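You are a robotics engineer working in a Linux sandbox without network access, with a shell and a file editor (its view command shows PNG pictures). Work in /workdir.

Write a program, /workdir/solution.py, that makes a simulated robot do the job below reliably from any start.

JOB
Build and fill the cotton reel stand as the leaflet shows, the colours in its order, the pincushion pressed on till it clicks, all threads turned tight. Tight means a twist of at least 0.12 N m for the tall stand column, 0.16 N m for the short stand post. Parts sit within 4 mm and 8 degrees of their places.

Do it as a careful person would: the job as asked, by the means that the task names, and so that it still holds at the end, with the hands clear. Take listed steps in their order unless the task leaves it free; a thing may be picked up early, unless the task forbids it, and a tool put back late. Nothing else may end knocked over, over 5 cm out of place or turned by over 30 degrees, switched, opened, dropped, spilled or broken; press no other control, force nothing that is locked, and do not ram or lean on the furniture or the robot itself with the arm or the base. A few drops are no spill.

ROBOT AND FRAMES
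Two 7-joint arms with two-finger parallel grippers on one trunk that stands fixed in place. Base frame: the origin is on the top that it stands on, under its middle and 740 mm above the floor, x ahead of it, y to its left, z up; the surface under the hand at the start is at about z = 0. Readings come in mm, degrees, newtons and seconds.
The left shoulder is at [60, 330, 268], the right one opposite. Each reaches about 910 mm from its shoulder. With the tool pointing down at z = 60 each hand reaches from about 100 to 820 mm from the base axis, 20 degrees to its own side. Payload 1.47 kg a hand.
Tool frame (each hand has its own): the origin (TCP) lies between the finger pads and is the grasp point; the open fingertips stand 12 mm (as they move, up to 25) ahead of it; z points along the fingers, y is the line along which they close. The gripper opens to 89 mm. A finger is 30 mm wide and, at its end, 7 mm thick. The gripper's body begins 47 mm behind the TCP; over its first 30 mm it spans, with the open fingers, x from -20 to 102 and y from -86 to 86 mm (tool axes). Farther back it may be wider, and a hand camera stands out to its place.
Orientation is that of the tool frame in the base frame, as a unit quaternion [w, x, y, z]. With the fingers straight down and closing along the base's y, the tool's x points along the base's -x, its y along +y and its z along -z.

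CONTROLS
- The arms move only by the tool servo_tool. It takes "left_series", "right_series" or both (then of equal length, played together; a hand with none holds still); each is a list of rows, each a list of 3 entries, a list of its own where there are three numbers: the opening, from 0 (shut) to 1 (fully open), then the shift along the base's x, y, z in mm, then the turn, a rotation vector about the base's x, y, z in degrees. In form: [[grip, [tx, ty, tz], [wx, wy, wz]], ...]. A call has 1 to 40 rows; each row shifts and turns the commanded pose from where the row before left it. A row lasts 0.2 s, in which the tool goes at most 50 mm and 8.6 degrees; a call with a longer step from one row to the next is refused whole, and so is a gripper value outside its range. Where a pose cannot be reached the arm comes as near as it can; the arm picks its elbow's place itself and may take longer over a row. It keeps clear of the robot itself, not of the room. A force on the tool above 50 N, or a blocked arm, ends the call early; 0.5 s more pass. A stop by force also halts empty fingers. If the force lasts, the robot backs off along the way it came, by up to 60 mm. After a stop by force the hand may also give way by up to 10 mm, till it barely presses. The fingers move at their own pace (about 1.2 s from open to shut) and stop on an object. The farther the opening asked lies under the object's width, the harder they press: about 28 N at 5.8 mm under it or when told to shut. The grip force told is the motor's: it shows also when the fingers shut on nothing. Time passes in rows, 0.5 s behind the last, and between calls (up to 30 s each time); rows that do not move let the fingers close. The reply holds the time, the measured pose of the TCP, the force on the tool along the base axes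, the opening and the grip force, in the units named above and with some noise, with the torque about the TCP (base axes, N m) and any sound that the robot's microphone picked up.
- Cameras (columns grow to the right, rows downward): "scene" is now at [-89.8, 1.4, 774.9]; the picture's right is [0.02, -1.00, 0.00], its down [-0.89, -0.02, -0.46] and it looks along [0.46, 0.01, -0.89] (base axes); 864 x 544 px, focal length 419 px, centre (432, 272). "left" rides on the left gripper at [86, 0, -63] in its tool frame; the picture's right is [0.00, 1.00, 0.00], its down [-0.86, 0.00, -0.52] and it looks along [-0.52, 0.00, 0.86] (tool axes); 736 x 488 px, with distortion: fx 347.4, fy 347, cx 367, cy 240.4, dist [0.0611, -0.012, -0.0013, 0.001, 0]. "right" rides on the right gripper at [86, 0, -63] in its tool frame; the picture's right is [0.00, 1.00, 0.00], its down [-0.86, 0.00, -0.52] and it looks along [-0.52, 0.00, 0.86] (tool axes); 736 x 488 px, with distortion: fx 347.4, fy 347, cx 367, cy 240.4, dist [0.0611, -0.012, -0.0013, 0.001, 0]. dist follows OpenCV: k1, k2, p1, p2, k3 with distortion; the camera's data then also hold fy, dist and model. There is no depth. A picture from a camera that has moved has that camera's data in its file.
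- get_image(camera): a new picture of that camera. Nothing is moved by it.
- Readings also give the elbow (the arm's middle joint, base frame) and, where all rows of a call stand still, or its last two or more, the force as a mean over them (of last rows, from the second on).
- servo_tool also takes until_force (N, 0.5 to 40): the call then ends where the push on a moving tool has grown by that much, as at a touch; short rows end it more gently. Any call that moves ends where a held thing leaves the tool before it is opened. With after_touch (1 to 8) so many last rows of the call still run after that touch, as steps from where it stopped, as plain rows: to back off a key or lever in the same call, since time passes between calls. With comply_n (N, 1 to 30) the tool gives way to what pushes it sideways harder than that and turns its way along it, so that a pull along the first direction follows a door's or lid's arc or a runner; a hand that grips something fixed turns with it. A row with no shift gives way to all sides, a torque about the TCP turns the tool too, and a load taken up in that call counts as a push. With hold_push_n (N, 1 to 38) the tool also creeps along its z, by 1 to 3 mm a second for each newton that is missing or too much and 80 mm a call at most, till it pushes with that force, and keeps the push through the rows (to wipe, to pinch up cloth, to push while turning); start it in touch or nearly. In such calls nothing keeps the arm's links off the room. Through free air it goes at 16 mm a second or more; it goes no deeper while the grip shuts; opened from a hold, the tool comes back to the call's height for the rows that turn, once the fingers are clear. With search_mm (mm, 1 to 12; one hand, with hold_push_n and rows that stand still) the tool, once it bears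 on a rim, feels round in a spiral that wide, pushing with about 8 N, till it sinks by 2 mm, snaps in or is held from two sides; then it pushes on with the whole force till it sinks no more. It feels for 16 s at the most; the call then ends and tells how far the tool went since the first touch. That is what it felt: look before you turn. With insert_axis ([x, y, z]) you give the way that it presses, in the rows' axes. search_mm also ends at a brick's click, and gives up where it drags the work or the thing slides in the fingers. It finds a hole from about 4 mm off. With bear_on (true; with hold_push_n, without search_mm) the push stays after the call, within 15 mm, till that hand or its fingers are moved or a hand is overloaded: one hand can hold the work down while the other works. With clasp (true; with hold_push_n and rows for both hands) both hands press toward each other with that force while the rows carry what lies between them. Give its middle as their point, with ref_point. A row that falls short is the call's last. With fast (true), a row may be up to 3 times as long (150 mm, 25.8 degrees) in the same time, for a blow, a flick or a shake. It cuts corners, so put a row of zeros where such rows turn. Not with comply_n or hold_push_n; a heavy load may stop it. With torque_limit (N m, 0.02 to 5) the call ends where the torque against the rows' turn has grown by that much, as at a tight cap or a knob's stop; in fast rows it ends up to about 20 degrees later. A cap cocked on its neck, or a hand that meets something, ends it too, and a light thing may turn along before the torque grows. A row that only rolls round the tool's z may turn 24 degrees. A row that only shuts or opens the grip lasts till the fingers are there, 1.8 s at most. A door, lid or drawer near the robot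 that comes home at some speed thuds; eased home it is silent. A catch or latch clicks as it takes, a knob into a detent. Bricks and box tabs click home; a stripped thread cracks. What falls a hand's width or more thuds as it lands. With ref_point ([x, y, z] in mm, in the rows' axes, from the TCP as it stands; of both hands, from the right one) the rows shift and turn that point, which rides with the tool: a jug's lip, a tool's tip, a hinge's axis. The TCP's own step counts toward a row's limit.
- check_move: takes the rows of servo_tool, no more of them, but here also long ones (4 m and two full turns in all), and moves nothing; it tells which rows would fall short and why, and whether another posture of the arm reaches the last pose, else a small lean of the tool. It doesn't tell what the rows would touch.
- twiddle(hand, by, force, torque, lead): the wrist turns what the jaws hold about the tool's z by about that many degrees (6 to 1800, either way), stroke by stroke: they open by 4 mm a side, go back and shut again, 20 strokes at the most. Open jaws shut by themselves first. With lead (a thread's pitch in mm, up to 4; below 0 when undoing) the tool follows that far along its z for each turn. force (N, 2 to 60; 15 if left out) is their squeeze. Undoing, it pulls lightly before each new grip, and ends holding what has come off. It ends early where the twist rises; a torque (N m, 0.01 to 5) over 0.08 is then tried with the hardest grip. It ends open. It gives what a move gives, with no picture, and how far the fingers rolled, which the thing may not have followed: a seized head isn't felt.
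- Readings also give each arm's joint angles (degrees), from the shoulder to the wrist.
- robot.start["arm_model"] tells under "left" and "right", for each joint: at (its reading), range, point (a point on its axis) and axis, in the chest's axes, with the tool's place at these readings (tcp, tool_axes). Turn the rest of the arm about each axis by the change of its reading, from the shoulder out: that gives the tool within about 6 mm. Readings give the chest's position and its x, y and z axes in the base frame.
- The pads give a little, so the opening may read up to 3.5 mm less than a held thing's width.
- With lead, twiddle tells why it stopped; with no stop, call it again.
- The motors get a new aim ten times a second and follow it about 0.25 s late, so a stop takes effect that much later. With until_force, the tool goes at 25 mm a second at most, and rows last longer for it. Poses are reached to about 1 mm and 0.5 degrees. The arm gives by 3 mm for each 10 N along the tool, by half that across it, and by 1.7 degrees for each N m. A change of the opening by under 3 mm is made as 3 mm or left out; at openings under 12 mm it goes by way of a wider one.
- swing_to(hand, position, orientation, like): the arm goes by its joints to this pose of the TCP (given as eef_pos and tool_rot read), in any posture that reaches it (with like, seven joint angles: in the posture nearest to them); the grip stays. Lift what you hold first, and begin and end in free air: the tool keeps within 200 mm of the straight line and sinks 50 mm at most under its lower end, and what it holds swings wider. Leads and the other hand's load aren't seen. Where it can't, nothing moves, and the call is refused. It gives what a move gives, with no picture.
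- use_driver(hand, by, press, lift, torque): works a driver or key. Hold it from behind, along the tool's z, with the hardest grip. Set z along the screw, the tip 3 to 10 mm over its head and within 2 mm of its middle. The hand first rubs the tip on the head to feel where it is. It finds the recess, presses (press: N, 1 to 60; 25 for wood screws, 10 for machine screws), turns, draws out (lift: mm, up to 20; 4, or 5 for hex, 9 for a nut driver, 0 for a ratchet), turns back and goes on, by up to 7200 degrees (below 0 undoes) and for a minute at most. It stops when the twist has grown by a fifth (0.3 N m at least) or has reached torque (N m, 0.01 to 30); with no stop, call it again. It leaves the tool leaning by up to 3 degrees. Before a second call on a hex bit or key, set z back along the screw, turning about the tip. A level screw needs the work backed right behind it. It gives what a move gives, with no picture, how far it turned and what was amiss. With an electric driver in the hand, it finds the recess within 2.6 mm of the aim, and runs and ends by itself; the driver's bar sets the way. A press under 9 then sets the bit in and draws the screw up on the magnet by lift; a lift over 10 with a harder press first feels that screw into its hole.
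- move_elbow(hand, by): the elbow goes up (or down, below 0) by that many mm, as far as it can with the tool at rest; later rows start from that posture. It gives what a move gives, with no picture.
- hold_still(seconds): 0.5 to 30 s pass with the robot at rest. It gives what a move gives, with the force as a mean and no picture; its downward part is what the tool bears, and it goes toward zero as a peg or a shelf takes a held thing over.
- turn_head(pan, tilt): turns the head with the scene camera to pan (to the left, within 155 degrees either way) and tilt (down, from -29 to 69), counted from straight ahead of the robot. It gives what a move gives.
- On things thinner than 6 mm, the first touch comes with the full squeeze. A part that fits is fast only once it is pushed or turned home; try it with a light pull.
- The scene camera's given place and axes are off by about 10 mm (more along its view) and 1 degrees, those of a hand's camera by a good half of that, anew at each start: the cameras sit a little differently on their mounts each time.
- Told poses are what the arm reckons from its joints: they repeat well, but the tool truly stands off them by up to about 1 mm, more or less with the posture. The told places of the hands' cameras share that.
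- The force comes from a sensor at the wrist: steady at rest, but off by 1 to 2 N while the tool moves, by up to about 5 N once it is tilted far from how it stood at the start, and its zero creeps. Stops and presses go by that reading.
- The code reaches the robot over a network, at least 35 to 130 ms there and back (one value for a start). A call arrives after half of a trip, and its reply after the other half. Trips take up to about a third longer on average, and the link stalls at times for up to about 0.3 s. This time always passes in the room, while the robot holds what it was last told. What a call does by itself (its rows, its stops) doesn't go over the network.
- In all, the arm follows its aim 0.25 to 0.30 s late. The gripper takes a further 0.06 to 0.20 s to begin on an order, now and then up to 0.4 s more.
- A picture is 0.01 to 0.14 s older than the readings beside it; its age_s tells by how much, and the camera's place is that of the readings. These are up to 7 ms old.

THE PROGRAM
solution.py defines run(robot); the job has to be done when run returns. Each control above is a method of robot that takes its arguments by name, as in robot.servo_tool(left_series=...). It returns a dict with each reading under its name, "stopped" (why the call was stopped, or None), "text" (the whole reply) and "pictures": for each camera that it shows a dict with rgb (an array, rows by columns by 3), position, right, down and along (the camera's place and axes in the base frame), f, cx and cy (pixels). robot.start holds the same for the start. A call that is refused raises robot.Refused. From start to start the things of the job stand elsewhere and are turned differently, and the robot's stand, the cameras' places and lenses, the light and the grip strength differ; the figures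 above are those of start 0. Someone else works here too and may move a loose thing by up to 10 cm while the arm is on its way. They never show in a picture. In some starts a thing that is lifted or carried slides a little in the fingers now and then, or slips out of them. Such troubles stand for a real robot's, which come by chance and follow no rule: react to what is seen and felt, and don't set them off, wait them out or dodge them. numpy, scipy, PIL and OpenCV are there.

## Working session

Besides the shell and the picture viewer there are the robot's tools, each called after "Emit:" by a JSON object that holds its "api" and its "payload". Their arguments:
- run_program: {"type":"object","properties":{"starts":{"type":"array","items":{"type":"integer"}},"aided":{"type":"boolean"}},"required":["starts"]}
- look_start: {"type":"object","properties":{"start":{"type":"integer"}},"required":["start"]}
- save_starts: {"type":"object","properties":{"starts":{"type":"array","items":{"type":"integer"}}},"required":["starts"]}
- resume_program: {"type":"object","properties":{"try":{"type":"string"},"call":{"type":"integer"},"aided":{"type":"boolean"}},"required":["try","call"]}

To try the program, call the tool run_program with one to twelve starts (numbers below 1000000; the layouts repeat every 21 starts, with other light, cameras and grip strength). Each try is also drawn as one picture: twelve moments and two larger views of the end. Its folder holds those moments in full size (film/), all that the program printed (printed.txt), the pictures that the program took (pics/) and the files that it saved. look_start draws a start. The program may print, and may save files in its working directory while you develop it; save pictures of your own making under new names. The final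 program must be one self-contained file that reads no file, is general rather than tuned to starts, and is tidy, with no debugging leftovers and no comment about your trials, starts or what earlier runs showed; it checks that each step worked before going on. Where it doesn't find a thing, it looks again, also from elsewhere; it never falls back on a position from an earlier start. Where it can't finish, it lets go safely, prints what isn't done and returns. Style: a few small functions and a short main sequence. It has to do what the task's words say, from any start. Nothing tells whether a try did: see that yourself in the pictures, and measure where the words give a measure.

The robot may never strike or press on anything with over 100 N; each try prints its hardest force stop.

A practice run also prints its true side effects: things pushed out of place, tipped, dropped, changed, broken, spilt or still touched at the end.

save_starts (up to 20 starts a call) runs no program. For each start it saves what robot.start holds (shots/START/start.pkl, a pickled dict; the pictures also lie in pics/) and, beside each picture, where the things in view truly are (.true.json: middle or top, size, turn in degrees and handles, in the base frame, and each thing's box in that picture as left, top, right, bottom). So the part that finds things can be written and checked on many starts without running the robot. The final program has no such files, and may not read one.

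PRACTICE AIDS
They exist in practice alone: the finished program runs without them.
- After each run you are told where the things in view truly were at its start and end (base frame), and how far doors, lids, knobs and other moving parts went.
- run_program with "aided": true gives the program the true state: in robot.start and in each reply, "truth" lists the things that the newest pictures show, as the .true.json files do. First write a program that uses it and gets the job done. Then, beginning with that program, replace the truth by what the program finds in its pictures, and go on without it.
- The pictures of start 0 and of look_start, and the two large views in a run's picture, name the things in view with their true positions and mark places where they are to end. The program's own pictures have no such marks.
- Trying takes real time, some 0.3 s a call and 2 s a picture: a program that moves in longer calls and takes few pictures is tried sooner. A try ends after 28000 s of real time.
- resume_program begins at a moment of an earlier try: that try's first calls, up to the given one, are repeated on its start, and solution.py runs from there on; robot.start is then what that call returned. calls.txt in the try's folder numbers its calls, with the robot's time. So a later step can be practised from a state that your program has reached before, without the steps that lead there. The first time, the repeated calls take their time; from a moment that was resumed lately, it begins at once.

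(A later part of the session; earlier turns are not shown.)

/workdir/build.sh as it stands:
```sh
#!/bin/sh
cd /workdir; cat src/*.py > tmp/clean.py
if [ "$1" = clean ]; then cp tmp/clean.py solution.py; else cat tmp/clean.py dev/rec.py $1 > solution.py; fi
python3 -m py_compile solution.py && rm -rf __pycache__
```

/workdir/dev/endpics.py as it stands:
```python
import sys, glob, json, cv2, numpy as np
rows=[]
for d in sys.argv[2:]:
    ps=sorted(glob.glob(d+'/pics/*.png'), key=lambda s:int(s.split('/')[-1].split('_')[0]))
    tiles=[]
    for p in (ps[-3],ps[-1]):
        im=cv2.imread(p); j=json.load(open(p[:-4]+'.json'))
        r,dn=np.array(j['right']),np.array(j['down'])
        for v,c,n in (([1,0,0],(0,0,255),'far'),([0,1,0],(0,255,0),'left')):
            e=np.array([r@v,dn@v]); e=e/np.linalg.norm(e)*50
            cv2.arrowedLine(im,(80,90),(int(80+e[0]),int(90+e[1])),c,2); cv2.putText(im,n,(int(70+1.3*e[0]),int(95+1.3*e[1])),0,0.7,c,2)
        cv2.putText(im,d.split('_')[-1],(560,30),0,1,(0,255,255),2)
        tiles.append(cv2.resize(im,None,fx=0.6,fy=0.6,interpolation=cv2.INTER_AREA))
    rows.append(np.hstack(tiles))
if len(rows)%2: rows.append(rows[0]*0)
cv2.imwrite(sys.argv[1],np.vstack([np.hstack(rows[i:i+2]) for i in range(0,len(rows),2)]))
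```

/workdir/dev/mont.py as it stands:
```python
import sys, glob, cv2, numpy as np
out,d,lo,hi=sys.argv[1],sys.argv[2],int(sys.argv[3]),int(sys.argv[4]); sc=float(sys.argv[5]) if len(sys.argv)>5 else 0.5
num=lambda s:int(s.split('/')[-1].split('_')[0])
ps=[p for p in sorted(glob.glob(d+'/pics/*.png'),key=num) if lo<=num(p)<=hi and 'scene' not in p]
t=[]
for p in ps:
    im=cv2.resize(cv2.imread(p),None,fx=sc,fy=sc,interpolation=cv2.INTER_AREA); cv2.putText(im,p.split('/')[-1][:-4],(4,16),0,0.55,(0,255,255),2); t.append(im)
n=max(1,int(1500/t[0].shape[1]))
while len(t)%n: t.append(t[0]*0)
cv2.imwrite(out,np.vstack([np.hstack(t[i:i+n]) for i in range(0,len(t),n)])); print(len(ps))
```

```bash
cd /workdir; d=$(ls -d runs/*_start146 | tail -1); echo $d; cut -c1-170 $d/log.txt | head -110; python3 dev/mont.py tmp/m.png $d 0 999 0.4; ./build.sh clean
```

```text
runs/074_start146
wall start 04:23:02
FETCH t327 tall stand column tall stand column
   #1 t329 servo l [293.9 264.2 299.1] f [-0.1  0.3 -0.2] tz 0.00 w 36.0    
   #2 t332 swing l [319.2 634.9 300.6] f [ 0.3  0.5 -0.2] tz 0.00 w 36.0    [-29 -16 -18 121  -5  74   5]
   #3 t335 swing l [-129.2  737.7  329.8] f [0.1 0.4 0.1] tz -0.01 w 36.0    [-91  -6 -23 106  -2  80   2]
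   #4 t338 swing r [ 355.  -600.9  299.8] f [-0.1  0.5 -0.4] tz 0.01 w 0.0    [-24 -16 -16 121  -5  75 -47]
   #5 t339 swing r [483. -84. 300.] f [ 0.3  0.5 -0.1] tz 0.01 w 0.0    [ 27   2   3 103   0  75 -51]
HOVER t339 tall stand column tall stand column
   grip right cost 37.9 0 -40 tilt 94 dir 81 [483.6 -88.3  14.3]
   #7 t342 servo r [ 480.9 -113.2  131.5] f [0.  0.5 0.1] tz 0.00 w 40.0    
   #9 image right
   fit tall stand column 2+1 d [-0.8 -0.5  0. ] [ 0.  -0.   0.5] e0.50 c0.61 
   #10 t344 servo r [481.8 -95.2  69.6] f [0.2 0.6 0. ] tz 0.00 w 40.0    
   #12 image right
   fit tall stand column 2+1 d [ 0.2 -0.3  0. ] [-0.  -0.  -0.2] e0.45 c0.68 
   #13 t347 servo r [483.4 -85.5  44.2] f [ 0.2  0.4 -0.2] tz -0.01 w 40.0 5    
   #14 t350 servo r [483.9 -85.7  30.2] f [0.  0.6 0.2] tz 0.00 w 40.0 3    
   #15 t351 servo r [483.7 -85.9  30.3] f [0.3 0.4 0.6] tz 0.00 w 25.9    
   #16 t352 servo r [483.2 -85.7  60.4] f [ 0.2  0.5 -0.7] tz 0.01 w 25.9    
PUT_DOWN t352 right tall stand column
   #17 t384 servo r [483.  -86.2 298.3] f [ 0.2  0.9 -1.4] tz 0.01 w 25.9    
   #18 t388 swing r [ 295.8 -242.3  300.4] f [-0.1  0.6 -0.8] tz 0.02 w 25.9    [ 19 -46   1 143   0  83  80]
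   #20 t389 servo r [ 295.7 -243.1   94. ] f [-0.3  0.1 -0.3] tz 0.07 w 25.9    
   #21 t392 servo r [ 295.3 -242.9   39.1] f [-0.2  0.6 -0.5] tz 0.03 w 25.9 4    
   #22 t394 servo r [ 295.8 -242.5   30.2] f [-0.3  1.   0.7] tz 0.03 w 25.9 3 stopped in row 7 (right hand): touch   
   #23 t395 servo r [ 295.8 -242.6   30.1] f [-0.1  0.6  0.2] tz 0.03 w 34.7    
   #24 t396 servo r [ 295.5 -243.5   60.4] f [-0.3  0.4 -0.5] tz 0.05 w 34.7    
   #25 t399 servo r [ 295.1 -242.7  299.8] f [ 0.1  0.6 -0.3] tz 0.02 w 34.7    
   #26 t403 swing r [ 304.2 -257.9  300.2] f [ 0.2  0.2 -0.2] tz 0.02 w 34.7    [  19  -45   -2  142   -1   83 -102]
HOVER t403 tall stand column tall stand column
   grip right cost 9.4 180 -60 tilt 94 dir -60 [ 294.  -240.    14.3]
   #28 t405 servo r [ 326.1 -294.8  126. ] f [-0.3  0.6  0.1] tz -0.04 w 39.6    
   #30 image right
   fit tall stand column 2+1 d [ 0.3 -0.7  0. ] [-0.  -0.   0.1] e0.46 c0.59 
   #31 t409 servo r [ 311.9 -272.4   66.4] f [-0.3  0.4  0. ] tz -0.05 w 39.6    
   #33 image right
   fit tall stand column 2+1 d [0.  0.2 0. ] [ 0.  -0.  -0.2] e0.44 c0.55 
   #34 t412 servo r [ 304.4 -257.8   39.2] f [0.  0.4 0. ] tz -0.03 w 39.6 5    
   #35 t415 servo r [ 304.6 -258.5   25.9] f [ 0.   0.7 -0.1] tz -0.01 w 39.6 3    
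   #36 t416 servo r [ 304.7 -258.5   25.9] f [-0.1  0.5  0.1] tz -0.03 w 25.9    
   #37 t418 servo r [ 305.  -259.    56.2] f [-0.1  0.6 -0.6] tz -0.03 w 25.9    
AIM t418 right tall stand column
   #38 t420 servo r [ 304.3 -258.8  300.3] f [-0.5  0.5 -0.7] tz 0.01 w 25.9    
   #39 t424 swing r [283.8  -8.3 300. ] f [-0.2  0.4 -0.8] tz 0.03 w 25.9    [ 50   9   7  93  -2 107  -3]
   #41 t425 servo r [284.4  -7.  163.4] f [-0.3  0.6 -0.4] tz 0.07 w 25.9    
   #43 image right
   held tall stand column [ 0.3  0.1 -0. ] [0. 0. 0.] e0.46  
   fit foot 2+1 d [ 0.5 -1.1  0. ] [0.  0.  0.1] e0.59 c0.63 
INSERT t426 right tall stand column
   #44 t429 servo r [284.1  -8.2 128. ] f [-0.1  0.6 -0.7] tz 0.05 w 25.9    
   #45 t430 servo r [284.4  -9.6 115.6] f [-0.2  0.4 -0.7] tz 0.04 w 25.9 7    
   #46 t432 servo r [284.4  -8.7 106.5] f [-0.3  0.6  0. ] tz 0.06 w 25.9 7 stopped in row 7 (right hand): touch   
   #48 image right
   held tall stand column [ 0.2  0.3 -0. ] [0. 0. 0.] e0.45  
   fit foot 2+1 d [-0.1 -0.3  0. ] [ 0.   0.  -0.1] e0.64 c0.67 
   #49 t436 servo r [284.4  -8.7 106.4] f [-0.4  0.4 -0.2] tz 0.05 w 34.4    
SCREW t436 right tall stand column
   #50 t438 servo r [277.7 -19.  103.7] f [-0.2  0.6 -0.2] tz 0.02 w 34.4    
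   #51 t501 twidd r [277.9 -20.  100.3] f [0.  0.5 0. ] tz 0.02 w 38.9 1800 20 0.28 1.25   1060.0 
   #52 t554 twidd r [277.9 -20.   98.8] f [0.  0.7 0.1] tz 0.03 w 38.3 1800 20 0.28 1.25 the twist at the wrist rose to the torque asked for  363.0 
   #53 t555 servo r [277.9 -20.   98.8] f [-0.1  0.8  0.3] tz 0.04 w 25.6    
   #54 t556 servo r [277.9 -19.9  98.8] f [0.5 0.7 0.1] tz 0.35 w 25.6    
   #55 t558 servo r [277.9 -19.8  98.8] f [0.4 0.6 0.3] tz 0.36 w 25.6    
   #56 t559 servo r [278.  -19.8  98.8] f [0.4 0.7 0. ] tz 0.40 w 25.6    
   #57 t560 servo r [278.1 -19.7  98.8] f [0.4 0.6 0.2] tz 0.42 w 25.9    
   #58 t561 servo r [278.1 -19.7  98.7] f [-0.1  0.7  0. ] tz 0.03 w 34.4    
SEEN_IN_PLACE t561 right tall stand column
   #59 t562 servo r [277.4 -20.3 129.1] f [-0.4  0.6  0. ] tz 0.02 w 34.4    
   #60 t563 servo r [277.5 -20.2 184.7] f [-0.2  0.6  0.1] tz 0.02 w 34.4    
   #62 image right
   fit foot 2+1 d [-0.4 -0.2  0. ] [ 0.   0.  -0.1] e0.60 c0.66 
   fit tall stand column 2+0 d [-0.1  0.1  0. ] [0. 0. 0.] e0.46 c0.29 
   #63 t568 servo r [277.2 -20.2 299.5] f [-0.1  0.8 -0.2] tz 0.01 w 34.4    
   #64 t570 swing r [ 459.9 -341.3  300. ] f [0.  0.8 0.4] tz 0.03 w 34.4    [ 17 -16 -16 121  -4  75   4]
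   #65 t572 swing r [ 271.4 -669.8  300.2] f [-0.3  0.6 -0.2] tz 0.01 w 34.4    [-39 -16 -16 121  -5  75   4]
   #66 t574 swing r [-131.  -737.4  330.5] f [-0.2  0.2  0.1] tz 0.02 w 34.4    [-92  -6 -22 107  -2  79   2]
PRINT the stand is built
wall 282.8200876712799 cpu 56.944577598
7
```

```bash
cd /workdir && cp solution.py tmp/final_candidate_5.py && diff tmp/final_candidate_4.py solution.py; grep -c -E "dbg|pickle|open\(" solution.py
```

```text
812c812
< def awkwardness(arm, p, R, part, slack, others, far):
---
> def awkwardness(arm, p, R, part, slack, others, far, leeway=0):
823c823
<     room = min(clearance(p, R, opening, others), strayed - beyond.max())
---
>     room = min(clearance(p, R, opening, others), strayed + leeway - beyond.max())
989c989
<     def grips(self, part, goal=None):
---
>     def grips(self, part, goal=None, leeway=0):
997c997
<             picks = [(awkwardness(arm, *grip_pose(end, facing, pitch), end, 14, others, self.far), facing)
---
>             picks = [(awkwardness(arm, *grip_pose(end, facing, pitch), end, 14, others, self.far, leeway), facing)
1064c1064
<         """Puts the part in a handier place; if no hand can get at it, one of the loose parts beside it."""
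---
>         """Puts the part in a handier place, or else a loose part beside it. Failing that, goes nearer the leaflet."""
1066,1067c1066,1068
<         for thing in [part, *sorted(loose, key=lambda thing: thing.distance(part.middle))]:
<             if thing.distance(part.middle) < 70 and self.pick_up(thing, self.grips(thing)):
---
>         loose.sort(key=lambda thing: thing.distance(part.middle))
>         for leeway, thing in product((0, 15, 25, 35), [part, *loose]):
>             if thing.distance(part.middle) < 70 and self.pick_up(thing, self.grips(thing, leeway=leeway)):
0
```

Emit:
{"api": "run_program", "payload": {"starts": [150,151,152,153,167], "aided": false}}

```text
start 150: the program ran to its end; ended at 1143 s after 650 calls; force stops 0; side effects: none; picture: runs/075_start150/film.png
truly, at the start (base frame, mm): iron stand foot middle [278.0, -120.0, 16.0], turned -90.0 degrees; brass reel pin middle [357.0, 131.0, 37.0], turned 79.0 degrees; large cotton reel middle [265.0, 12.0, 21.0], turned 71.0 degrees; large cotton reel middle [441.0, 38.0, 21.0], turned -145.0 degrees; large cotton reel middle [262.0, 137.0, 21.0], turned 147.0 degrees; large cotton reel middle [353.0, 232.0, 21.0], turned -45.0 degrees; upper tier plate middle [458.0, -135.0, 21.0], turned -91.0 degrees; small cotton reel middle [125.0, -139.0, 14.0], turned -16.0 degrees; small cotton reel middle [321.0, -297.0, 14.0], turned 1.0 degrees; small cotton reel middle [468.0, -265.0, 14.0], turned 122.0 degrees; small cotton reel middle [368.0, -243.0, 14.0], turned -41.0 degrees; tall stand column middle [275.0, -374.0, 61.0], turned 107.0 degrees; short stand post middle [58.0, -156.0, 31.0], turned 27.0 degrees; pincushion middle [383.0, -328.0, 18.0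], turned -174.0 degrees; reel stand leaflet middle [645.0, -155.0, 133.0], turned -90.0 degrees; pin block middle [347.0, 80.0, 11.0], turned -101.0 degrees
truly, at the end (base frame, mm): iron stand foot middle [278.0, -120.0, 16.0], turned -90.0 degrees; large cotton reel middle [325.0, -164.0, 41.0], turned 117.0 degrees; large cotton reel middle [323.0, -74.0, 41.0], turned 154.0 degrees; large cotton reel middle [234.0, -75.0, 41.0], turned 118.0 degrees; large cotton reel middle [233.0, -166.0, 41.0], turned -15.0 degrees; upper tier plate middle [278.0, -119.0, 126.0], turned -178.0 degrees; small cotton reel middle [301.0, -95.0, 127.0], turned 61.0 degrees; small cotton reel middle [254.0, -97.0, 127.0], turned -147.0 degrees; tall stand column middle [278.0, -120.0, 81.0], turned 167.0 degrees; short stand post middle [278.0, -120.0, 162.0], turned -22.0 degrees; pincushion middle [278.0, -120.0, 202.0], turned -128.0 degrees
the small pink reel 1 slipped out of the fingers
the stand is built

start 151: the program ran to its end; ended at 1134 s after 602 calls; force stops 0; side effects: none; picture: runs/075_start151/film.png
truly, at the start (base frame, mm): iron stand foot middle [277.0, -10.0, 16.0], turned -93.0 degrees; brass reel pin middle [363.0, 251.0, 37.0], turned 84.0 degrees; brass reel pin middle [360.0, 217.0, 37.0], turned 84.0 degrees; brass reel pin middle [356.0, 184.0, 37.0], turned 84.0 degrees; brass reel pin middle [352.0, 150.0, 37.0], turned 84.0 degrees; large cotton reel middle [143.0, 124.0, 21.0], turned 154.0 degrees; large cotton reel middle [132.0, 207.0, 21.0], turned -59.0 degrees; large cotton reel middle [444.0, 116.0, 21.0], turned -77.0 degrees; upper tier plate middle [436.0, -2.0, 21.0], turned -178.0 degrees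; small cotton reel middle [354.0, -226.0, 14.0], turned -170.0 degrees; small cotton reel middle [149.0, -113.0, 14.0], turned 132.0 degrees; small cotton reel middle [78.0, -185.0, 14.0], turned -119.0 degrees; small cotton reel middle [407.0, -226.0, 14.0], turned -75.0 degrees; tall stand column middle [375.0, -163.0, 61.0], turned -134.0 degrees; short stand post middle [419.0, -100.0, 31.0], turned -77.0 degrees; pincushion middle [336.0, -293.0, 18.0], turned -57.0 degrees
truly, at the end (base frame, mm): iron stand foot middle [276.0, -10.0, 16.0], turned -93.0 degrees; brass reel pin middle [228.0, -52.0, 38.0], turned 71.0 degrees; brass reel pin middle [319.0, -57.0, 38.0], turned 105.0 degrees; large cotton reel middle [320.0, -57.0, 41.0], turned -179.0 degrees; large cotton reel middle [323.0, 34.0, 41.0], turned -32.0 degrees; large cotton reel middle [234.0, 38.0, 41.0], turned 120.0 degrees; large cotton reel middle [228.0, -52.0, 41.0], turned -126.0 degrees; upper tier plate middle [277.0, -9.0, 126.0], turned 178.0 degrees; small cotton reel middle [255.0, 15.0, 127.0], turned -68.0 degrees; small cotton reel middle [302.0, 14.0, 127.0], turned 114.0 degrees; small cotton reel middle [298.0, -34.0, 127.0], turned 137.0 degrees; small cotton reel middle [253.0, -31.0, 127.0], turned 116.0 degrees; tall stand column middle [276.0, -10.0, 81.0], turned -108.0 degrees; short stand post middle [276.0, -10.0, 162.0], turned -85.0 degrees; pincushion middle [276.0, -10.0, 202.0], turned -14.0 degrees
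the stand is built

start 152: the program ran to its end; ended at 1286 s after 696 calls; force stops 0; side effects: none; picture: runs/075_start152/film.png
truly, at the start (base frame, mm): iron stand foot middle [303.0, -129.0, 16.0], turned -99.0 degrees; brass reel pin middle [383.0, 109.0, 37.0], turned 67.0 degrees; brass reel pin middle [370.0, 78.0, 37.0], turned 67.0 degrees; brass reel pin middle [356.0, 46.0, 37.0], turned 67.0 degrees; large cotton reel middle [272.0, 155.0, 21.0], turned 37.0 degrees; large cotton reel middle [262.0, 11.0, 21.0], turned 177.0 degrees; large cotton reel middle [133.0, 89.0, 21.0], turned 90.0 degrees; upper tier plate middle [441.0, -318.0, 21.0], turned 175.0 degrees; small cotton reel middle [54.0, -201.0, 14.0], turned 158.0 degrees; small cotton reel middle [266.0, -296.0, 14.0], turned 51.0 degrees; small cotton reel middle [444.0, -399.0, 14.0], turned 133.0 degrees; tall stand column middle [293.0, -424.0, 61.0], turned 95.0 degrees; short stand post middle [136.0, -163.0, 31.0], turned -112.0 degrees; pincushion middle [271.0, -357.0, 18.0], turned -39.0 degrees; reel stand leaflet middle [643.0, -122.0, 133.0], turned -90.0 degrees; pin block middle [363.0, 62.0, 11.0], turned -113.0 degrees
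truly, at the end (base frame, mm): iron stand foot middle [303.0, -129.0, 16.0], turned -99.0 degrees; brass reel pin middle [340.0, -181.0, 38.0], turned -11.0 degrees; brass reel pin middle [251.0, -167.0, 38.0], turned 51.0 degrees; brass reel pin middle [265.0, -77.0, 38.0], turned 109.0 degrees; large cotton reel middle [341.0, -181.0, 41.0], turned -37.0 degrees; large cotton reel middle [355.0, -92.0, 41.0], turned 135.0 degrees; large cotton reel middle [265.0, -76.0, 41.0], turned -158.0 degrees; large cotton reel middle [251.0, -166.0, 41.0], turned 81.0 degrees; upper tier plate middle [303.0, -129.0, 126.0], turned 172.0 degrees; small cotton reel middle [284.0, -103.0, 127.0], turned -18.0 degrees; small cotton reel middle [277.0, -150.0, 127.0], turned 90.0 degrees; small cotton reel middle [324.0, -155.0, 127.0], turned 56.0 degrees; small cotton reel middle [329.0, -109.0, 127.0], turned -117.0 degrees; tall stand column middle [303.0, -129.0, 81.0], turned 146.0 degrees; short stand post middle [303.0, -129.0, 162.0], turned -153.0 degrees; pincushion middle [303.0, -129.0, 202.0], turned -3.0 degrees
the large red reel slipped out of the fingers
the small white reel 2 has to be gripped anew
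the stand is built

start 153: the program ran to its end; ended at 1106 s after 596 calls; force stops 0; side effects: none; picture: runs/075_start153/film.png
truly, at the start (base frame, mm): iron stand foot middle [261.0, -18.0, 16.0], turned -90.0 degrees; brass reel pin middle [305.0, 254.0, 37.0], turned 76.0 degrees; brass reel pin middle [297.0, 221.0, 37.0], turned 76.0 degrees; brass reel pin middle [289.0, 188.0, 37.0], turned 76.0 degrees; brass reel pin middle [280.0, 155.0, 37.0], turned 76.0 degrees; large cotton reel middle [427.0, 55.0, 21.0], turned -13.0 degrees; large cotton reel middle [469.0, 200.0, 21.0], turned -31.0 degrees; large cotton reel middle [157.0, 216.0, 21.0], turned -2.0 degrees; upper tier plate middle [430.0, -33.0, 21.0], turned 80.0 degrees; small cotton reel middle [476.0, -231.0, 14.0], turned -170.0 degrees; small cotton reel middle [355.0, -169.0, 14.0], turned 150.0 degrees; short stand post middle [320.0, -238.0, 31.0], turned -76.0 degrees; pincushion middle [432.0, -172.0, 18.0], turned -156.0 degrees; reel stand leaflet middle [630.0, -105.0, 133.0], turned -95.0 degrees; pin block middle [293.0, 205.0, 11.0], turned -104.0 degrees
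truly, at the end (base frame, mm): iron stand foot middle [261.0, -18.0, 16.0], turned -90.0 degrees; brass reel pin middle [306.0, -64.0, 38.0], turned 15.0 degrees; brass reel pin middle [216.0, -64.0, 38.0], turned 75.0 degrees; brass reel pin middle [306.0, 27.0, 38.0], turned 75.0 degrees; large cotton reel middle [306.0, -63.0, 41.0], turned -14.0 degrees; large cotton reel middle [306.0, 26.0, 41.0], turned -73.0 degrees; large cotton reel middle [216.0, 26.0, 41.0], turned 30.0 degrees; large cotton reel middle [216.0, -64.0, 41.0], turned -16.0 degrees; upper tier plate middle [260.0, -18.0, 126.0], turned 92.0 degrees; small cotton reel middle [237.0, -42.0, 127.0], turned -125.0 degrees; small cotton reel middle [284.0, -40.0, 127.0], turned 20.0 degrees; small cotton reel middle [283.0, 6.0, 127.0], turned -180.0 degrees; tall stand column middle [261.0, -18.0, 81.0], turned 34.0 degrees; short stand post middle [261.0, -18.0, 162.0], turned -51.0 degrees
the stand is built

start 167: the program ran to its end; ended at 1340 s after 690 calls; force stops 0; side effects: none; picture: runs/075_start167/film.png
truly, at the start (base frame, mm): iron stand foot middle [278.0, -20.0, 16.0], turned -90.0 degrees; brass reel pin middle [454.0, 231.0, 37.0], turned 70.0 degrees; brass reel pin middle [443.0, 199.0, 37.0], turned 70.0 degrees; brass reel pin middle [431.0, 167.0, 37.0], turned 70.0 degrees; brass reel pin middle [420.0, 135.0, 37.0], turned 70.0 degrees; large cotton reel middle [311.0, 155.0, 21.0], turned 38.0 degrees; large cotton reel middle [109.0, 46.0, 21.0], turned 67.0 degrees; large cotton reel middle [171.0, 111.0, 21.0], turned 71.0 degrees; upper tier plate middle [437.0, 2.0, 21.0], turned -83.0 degrees; small cotton reel middle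 [396.0, -270.0, 14.0], turned -21.0 degrees; small cotton reel middle [168.0, -231.0, 14.0], turned -48.0 degrees; small cotton reel middle [472.0, -370.0, 14.0], turned 122.0 degrees; tall stand column middle [464.0, -153.0, 61.0], turned -67.0 degrees; short stand post middle [322.0, -143.0, 31.0], turned -115.0 degrees; pincushion middle [105.0, -241.0, 18.0], turned -35.0 degrees; pin block middle [437.0, 183.0, 11.0], turned -110.0 degrees
truly, at the end (base frame, mm): iron stand foot middle [278.0, -20.0, 16.0], turned -90.0 degrees; brass reel pin middle [323.0, -66.0, 38.0], turned 59.0 degrees; brass reel pin middle [233.0, -65.0, 38.0], turned -90.0 degrees; brass reel pin middle [233.0, 25.0, 38.0], turned -76.0 degrees; large cotton reel middle [323.0, -66.0, 41.0], turned 54.0 degrees; large cotton reel middle [323.0, 25.0, 41.0], turned 82.0 degrees; large cotton reel middle [233.0, 25.0, 41.0], turned 57.0 degrees; large cotton reel middle [234.0, -65.0, 41.0], turned -2.0 degrees; upper tier plate middle [278.0, -21.0, 126.0], turned -89.0 degrees; small cotton reel middle [255.0, -44.0, 127.0], turned -161.0 degrees; small cotton reel middle [255.0, 2.0, 127.0], turned 43.0 degrees; small cotton reel middle [301.0, 4.0, 127.0], turned -14.0 degrees; tall stand column middle [278.0, -20.0, 81.0], turned -67.0 degrees; short stand post middle [278.0, -20.0, 162.0], turned -122.0 degrees; pincushion middle [278.0, -20.0, 202.0], turned -36.0 degrees
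the brass pin 2 slipped out of the fingers
the stand is built
```

```bash
cd /workdir && python3 dev/endpics.py tmp/e.png runs/075_start1* && cmp solution.py runs/075_start167/solution.py && echo same; grep -n "#" solution.py | cut -c1-130 | grep -v -- "-----"; python3 -m pyflakes solution.py 2>&1 | head -3; awk 'length>120' solution.py | wc -l
```

```text
same
62:# Darkest and lightest brightness, then red over green and yellow over blue: logarithms, relative to the table.
82:        self.flat = flat    # its tilt when it lies on the table
83:        self.period = period    # it looks the same after a turn by this much; 0 if it is round
163:    grasp: float = 0    # height of the grasp point over its underside
164:    width: float = 0    # its width there
165:    p: np.ndarray = field(default_factory=STILL.copy)    # middle of its underside
167:    riders: list = field(default_factory=list)    # the things that stand on it
216:CAMERA = np.array([86, 0, -63])    # in the tool frame
217:PAD = 12    # from the TCP to where the pads bear on a part
268:    shadowed = 0.3 * (paint == "white") * (tints[..., 0] > -0.4)    # in a shadow, white is as grey as the table
433:        return Match(part)    # with its underside hidden there is no telling
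628:        self.load = self.source = None    # the part that it holds; how that lay, and the pose in which it was taken
695:        like = [20 - self.side * azimuth, -15, -20, 120, 0, 75, self.side * roll]    # the elbow a little outward
743:    part: Thing    # either end of a lying reel or pin may be taken as its top
842:    seat: np.ndarray    # where the part's underside ends, in the support's frame
843:    depth: float    # how far above that it first meets the support
844:    proud: float = 0    # how far above it the part rests till it is turned or pressed home
845:    twist: float = 0    # N m that make its thread tight
876:        self.arm = self.arms[0]    # the one at work
979:        lead = 2.5 if step.part.shape is PLATE else 0    # tightening the post takes the plate back by as much
python3.13: No module named pyflakes
0
```

View /workdir/tmp/e.png

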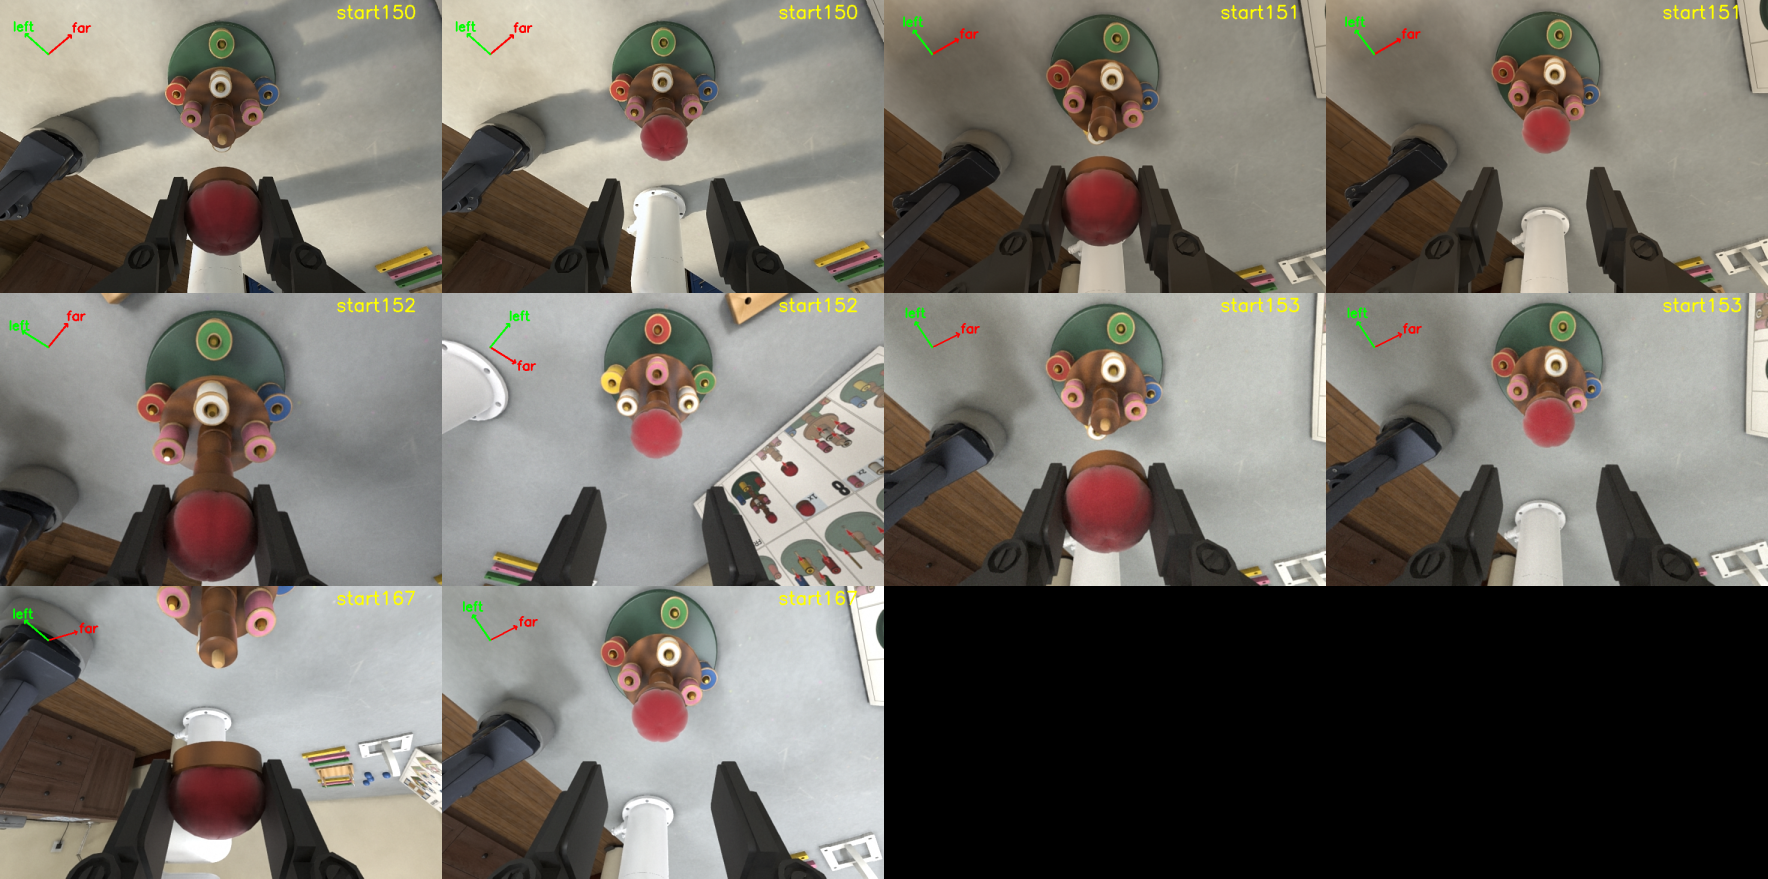

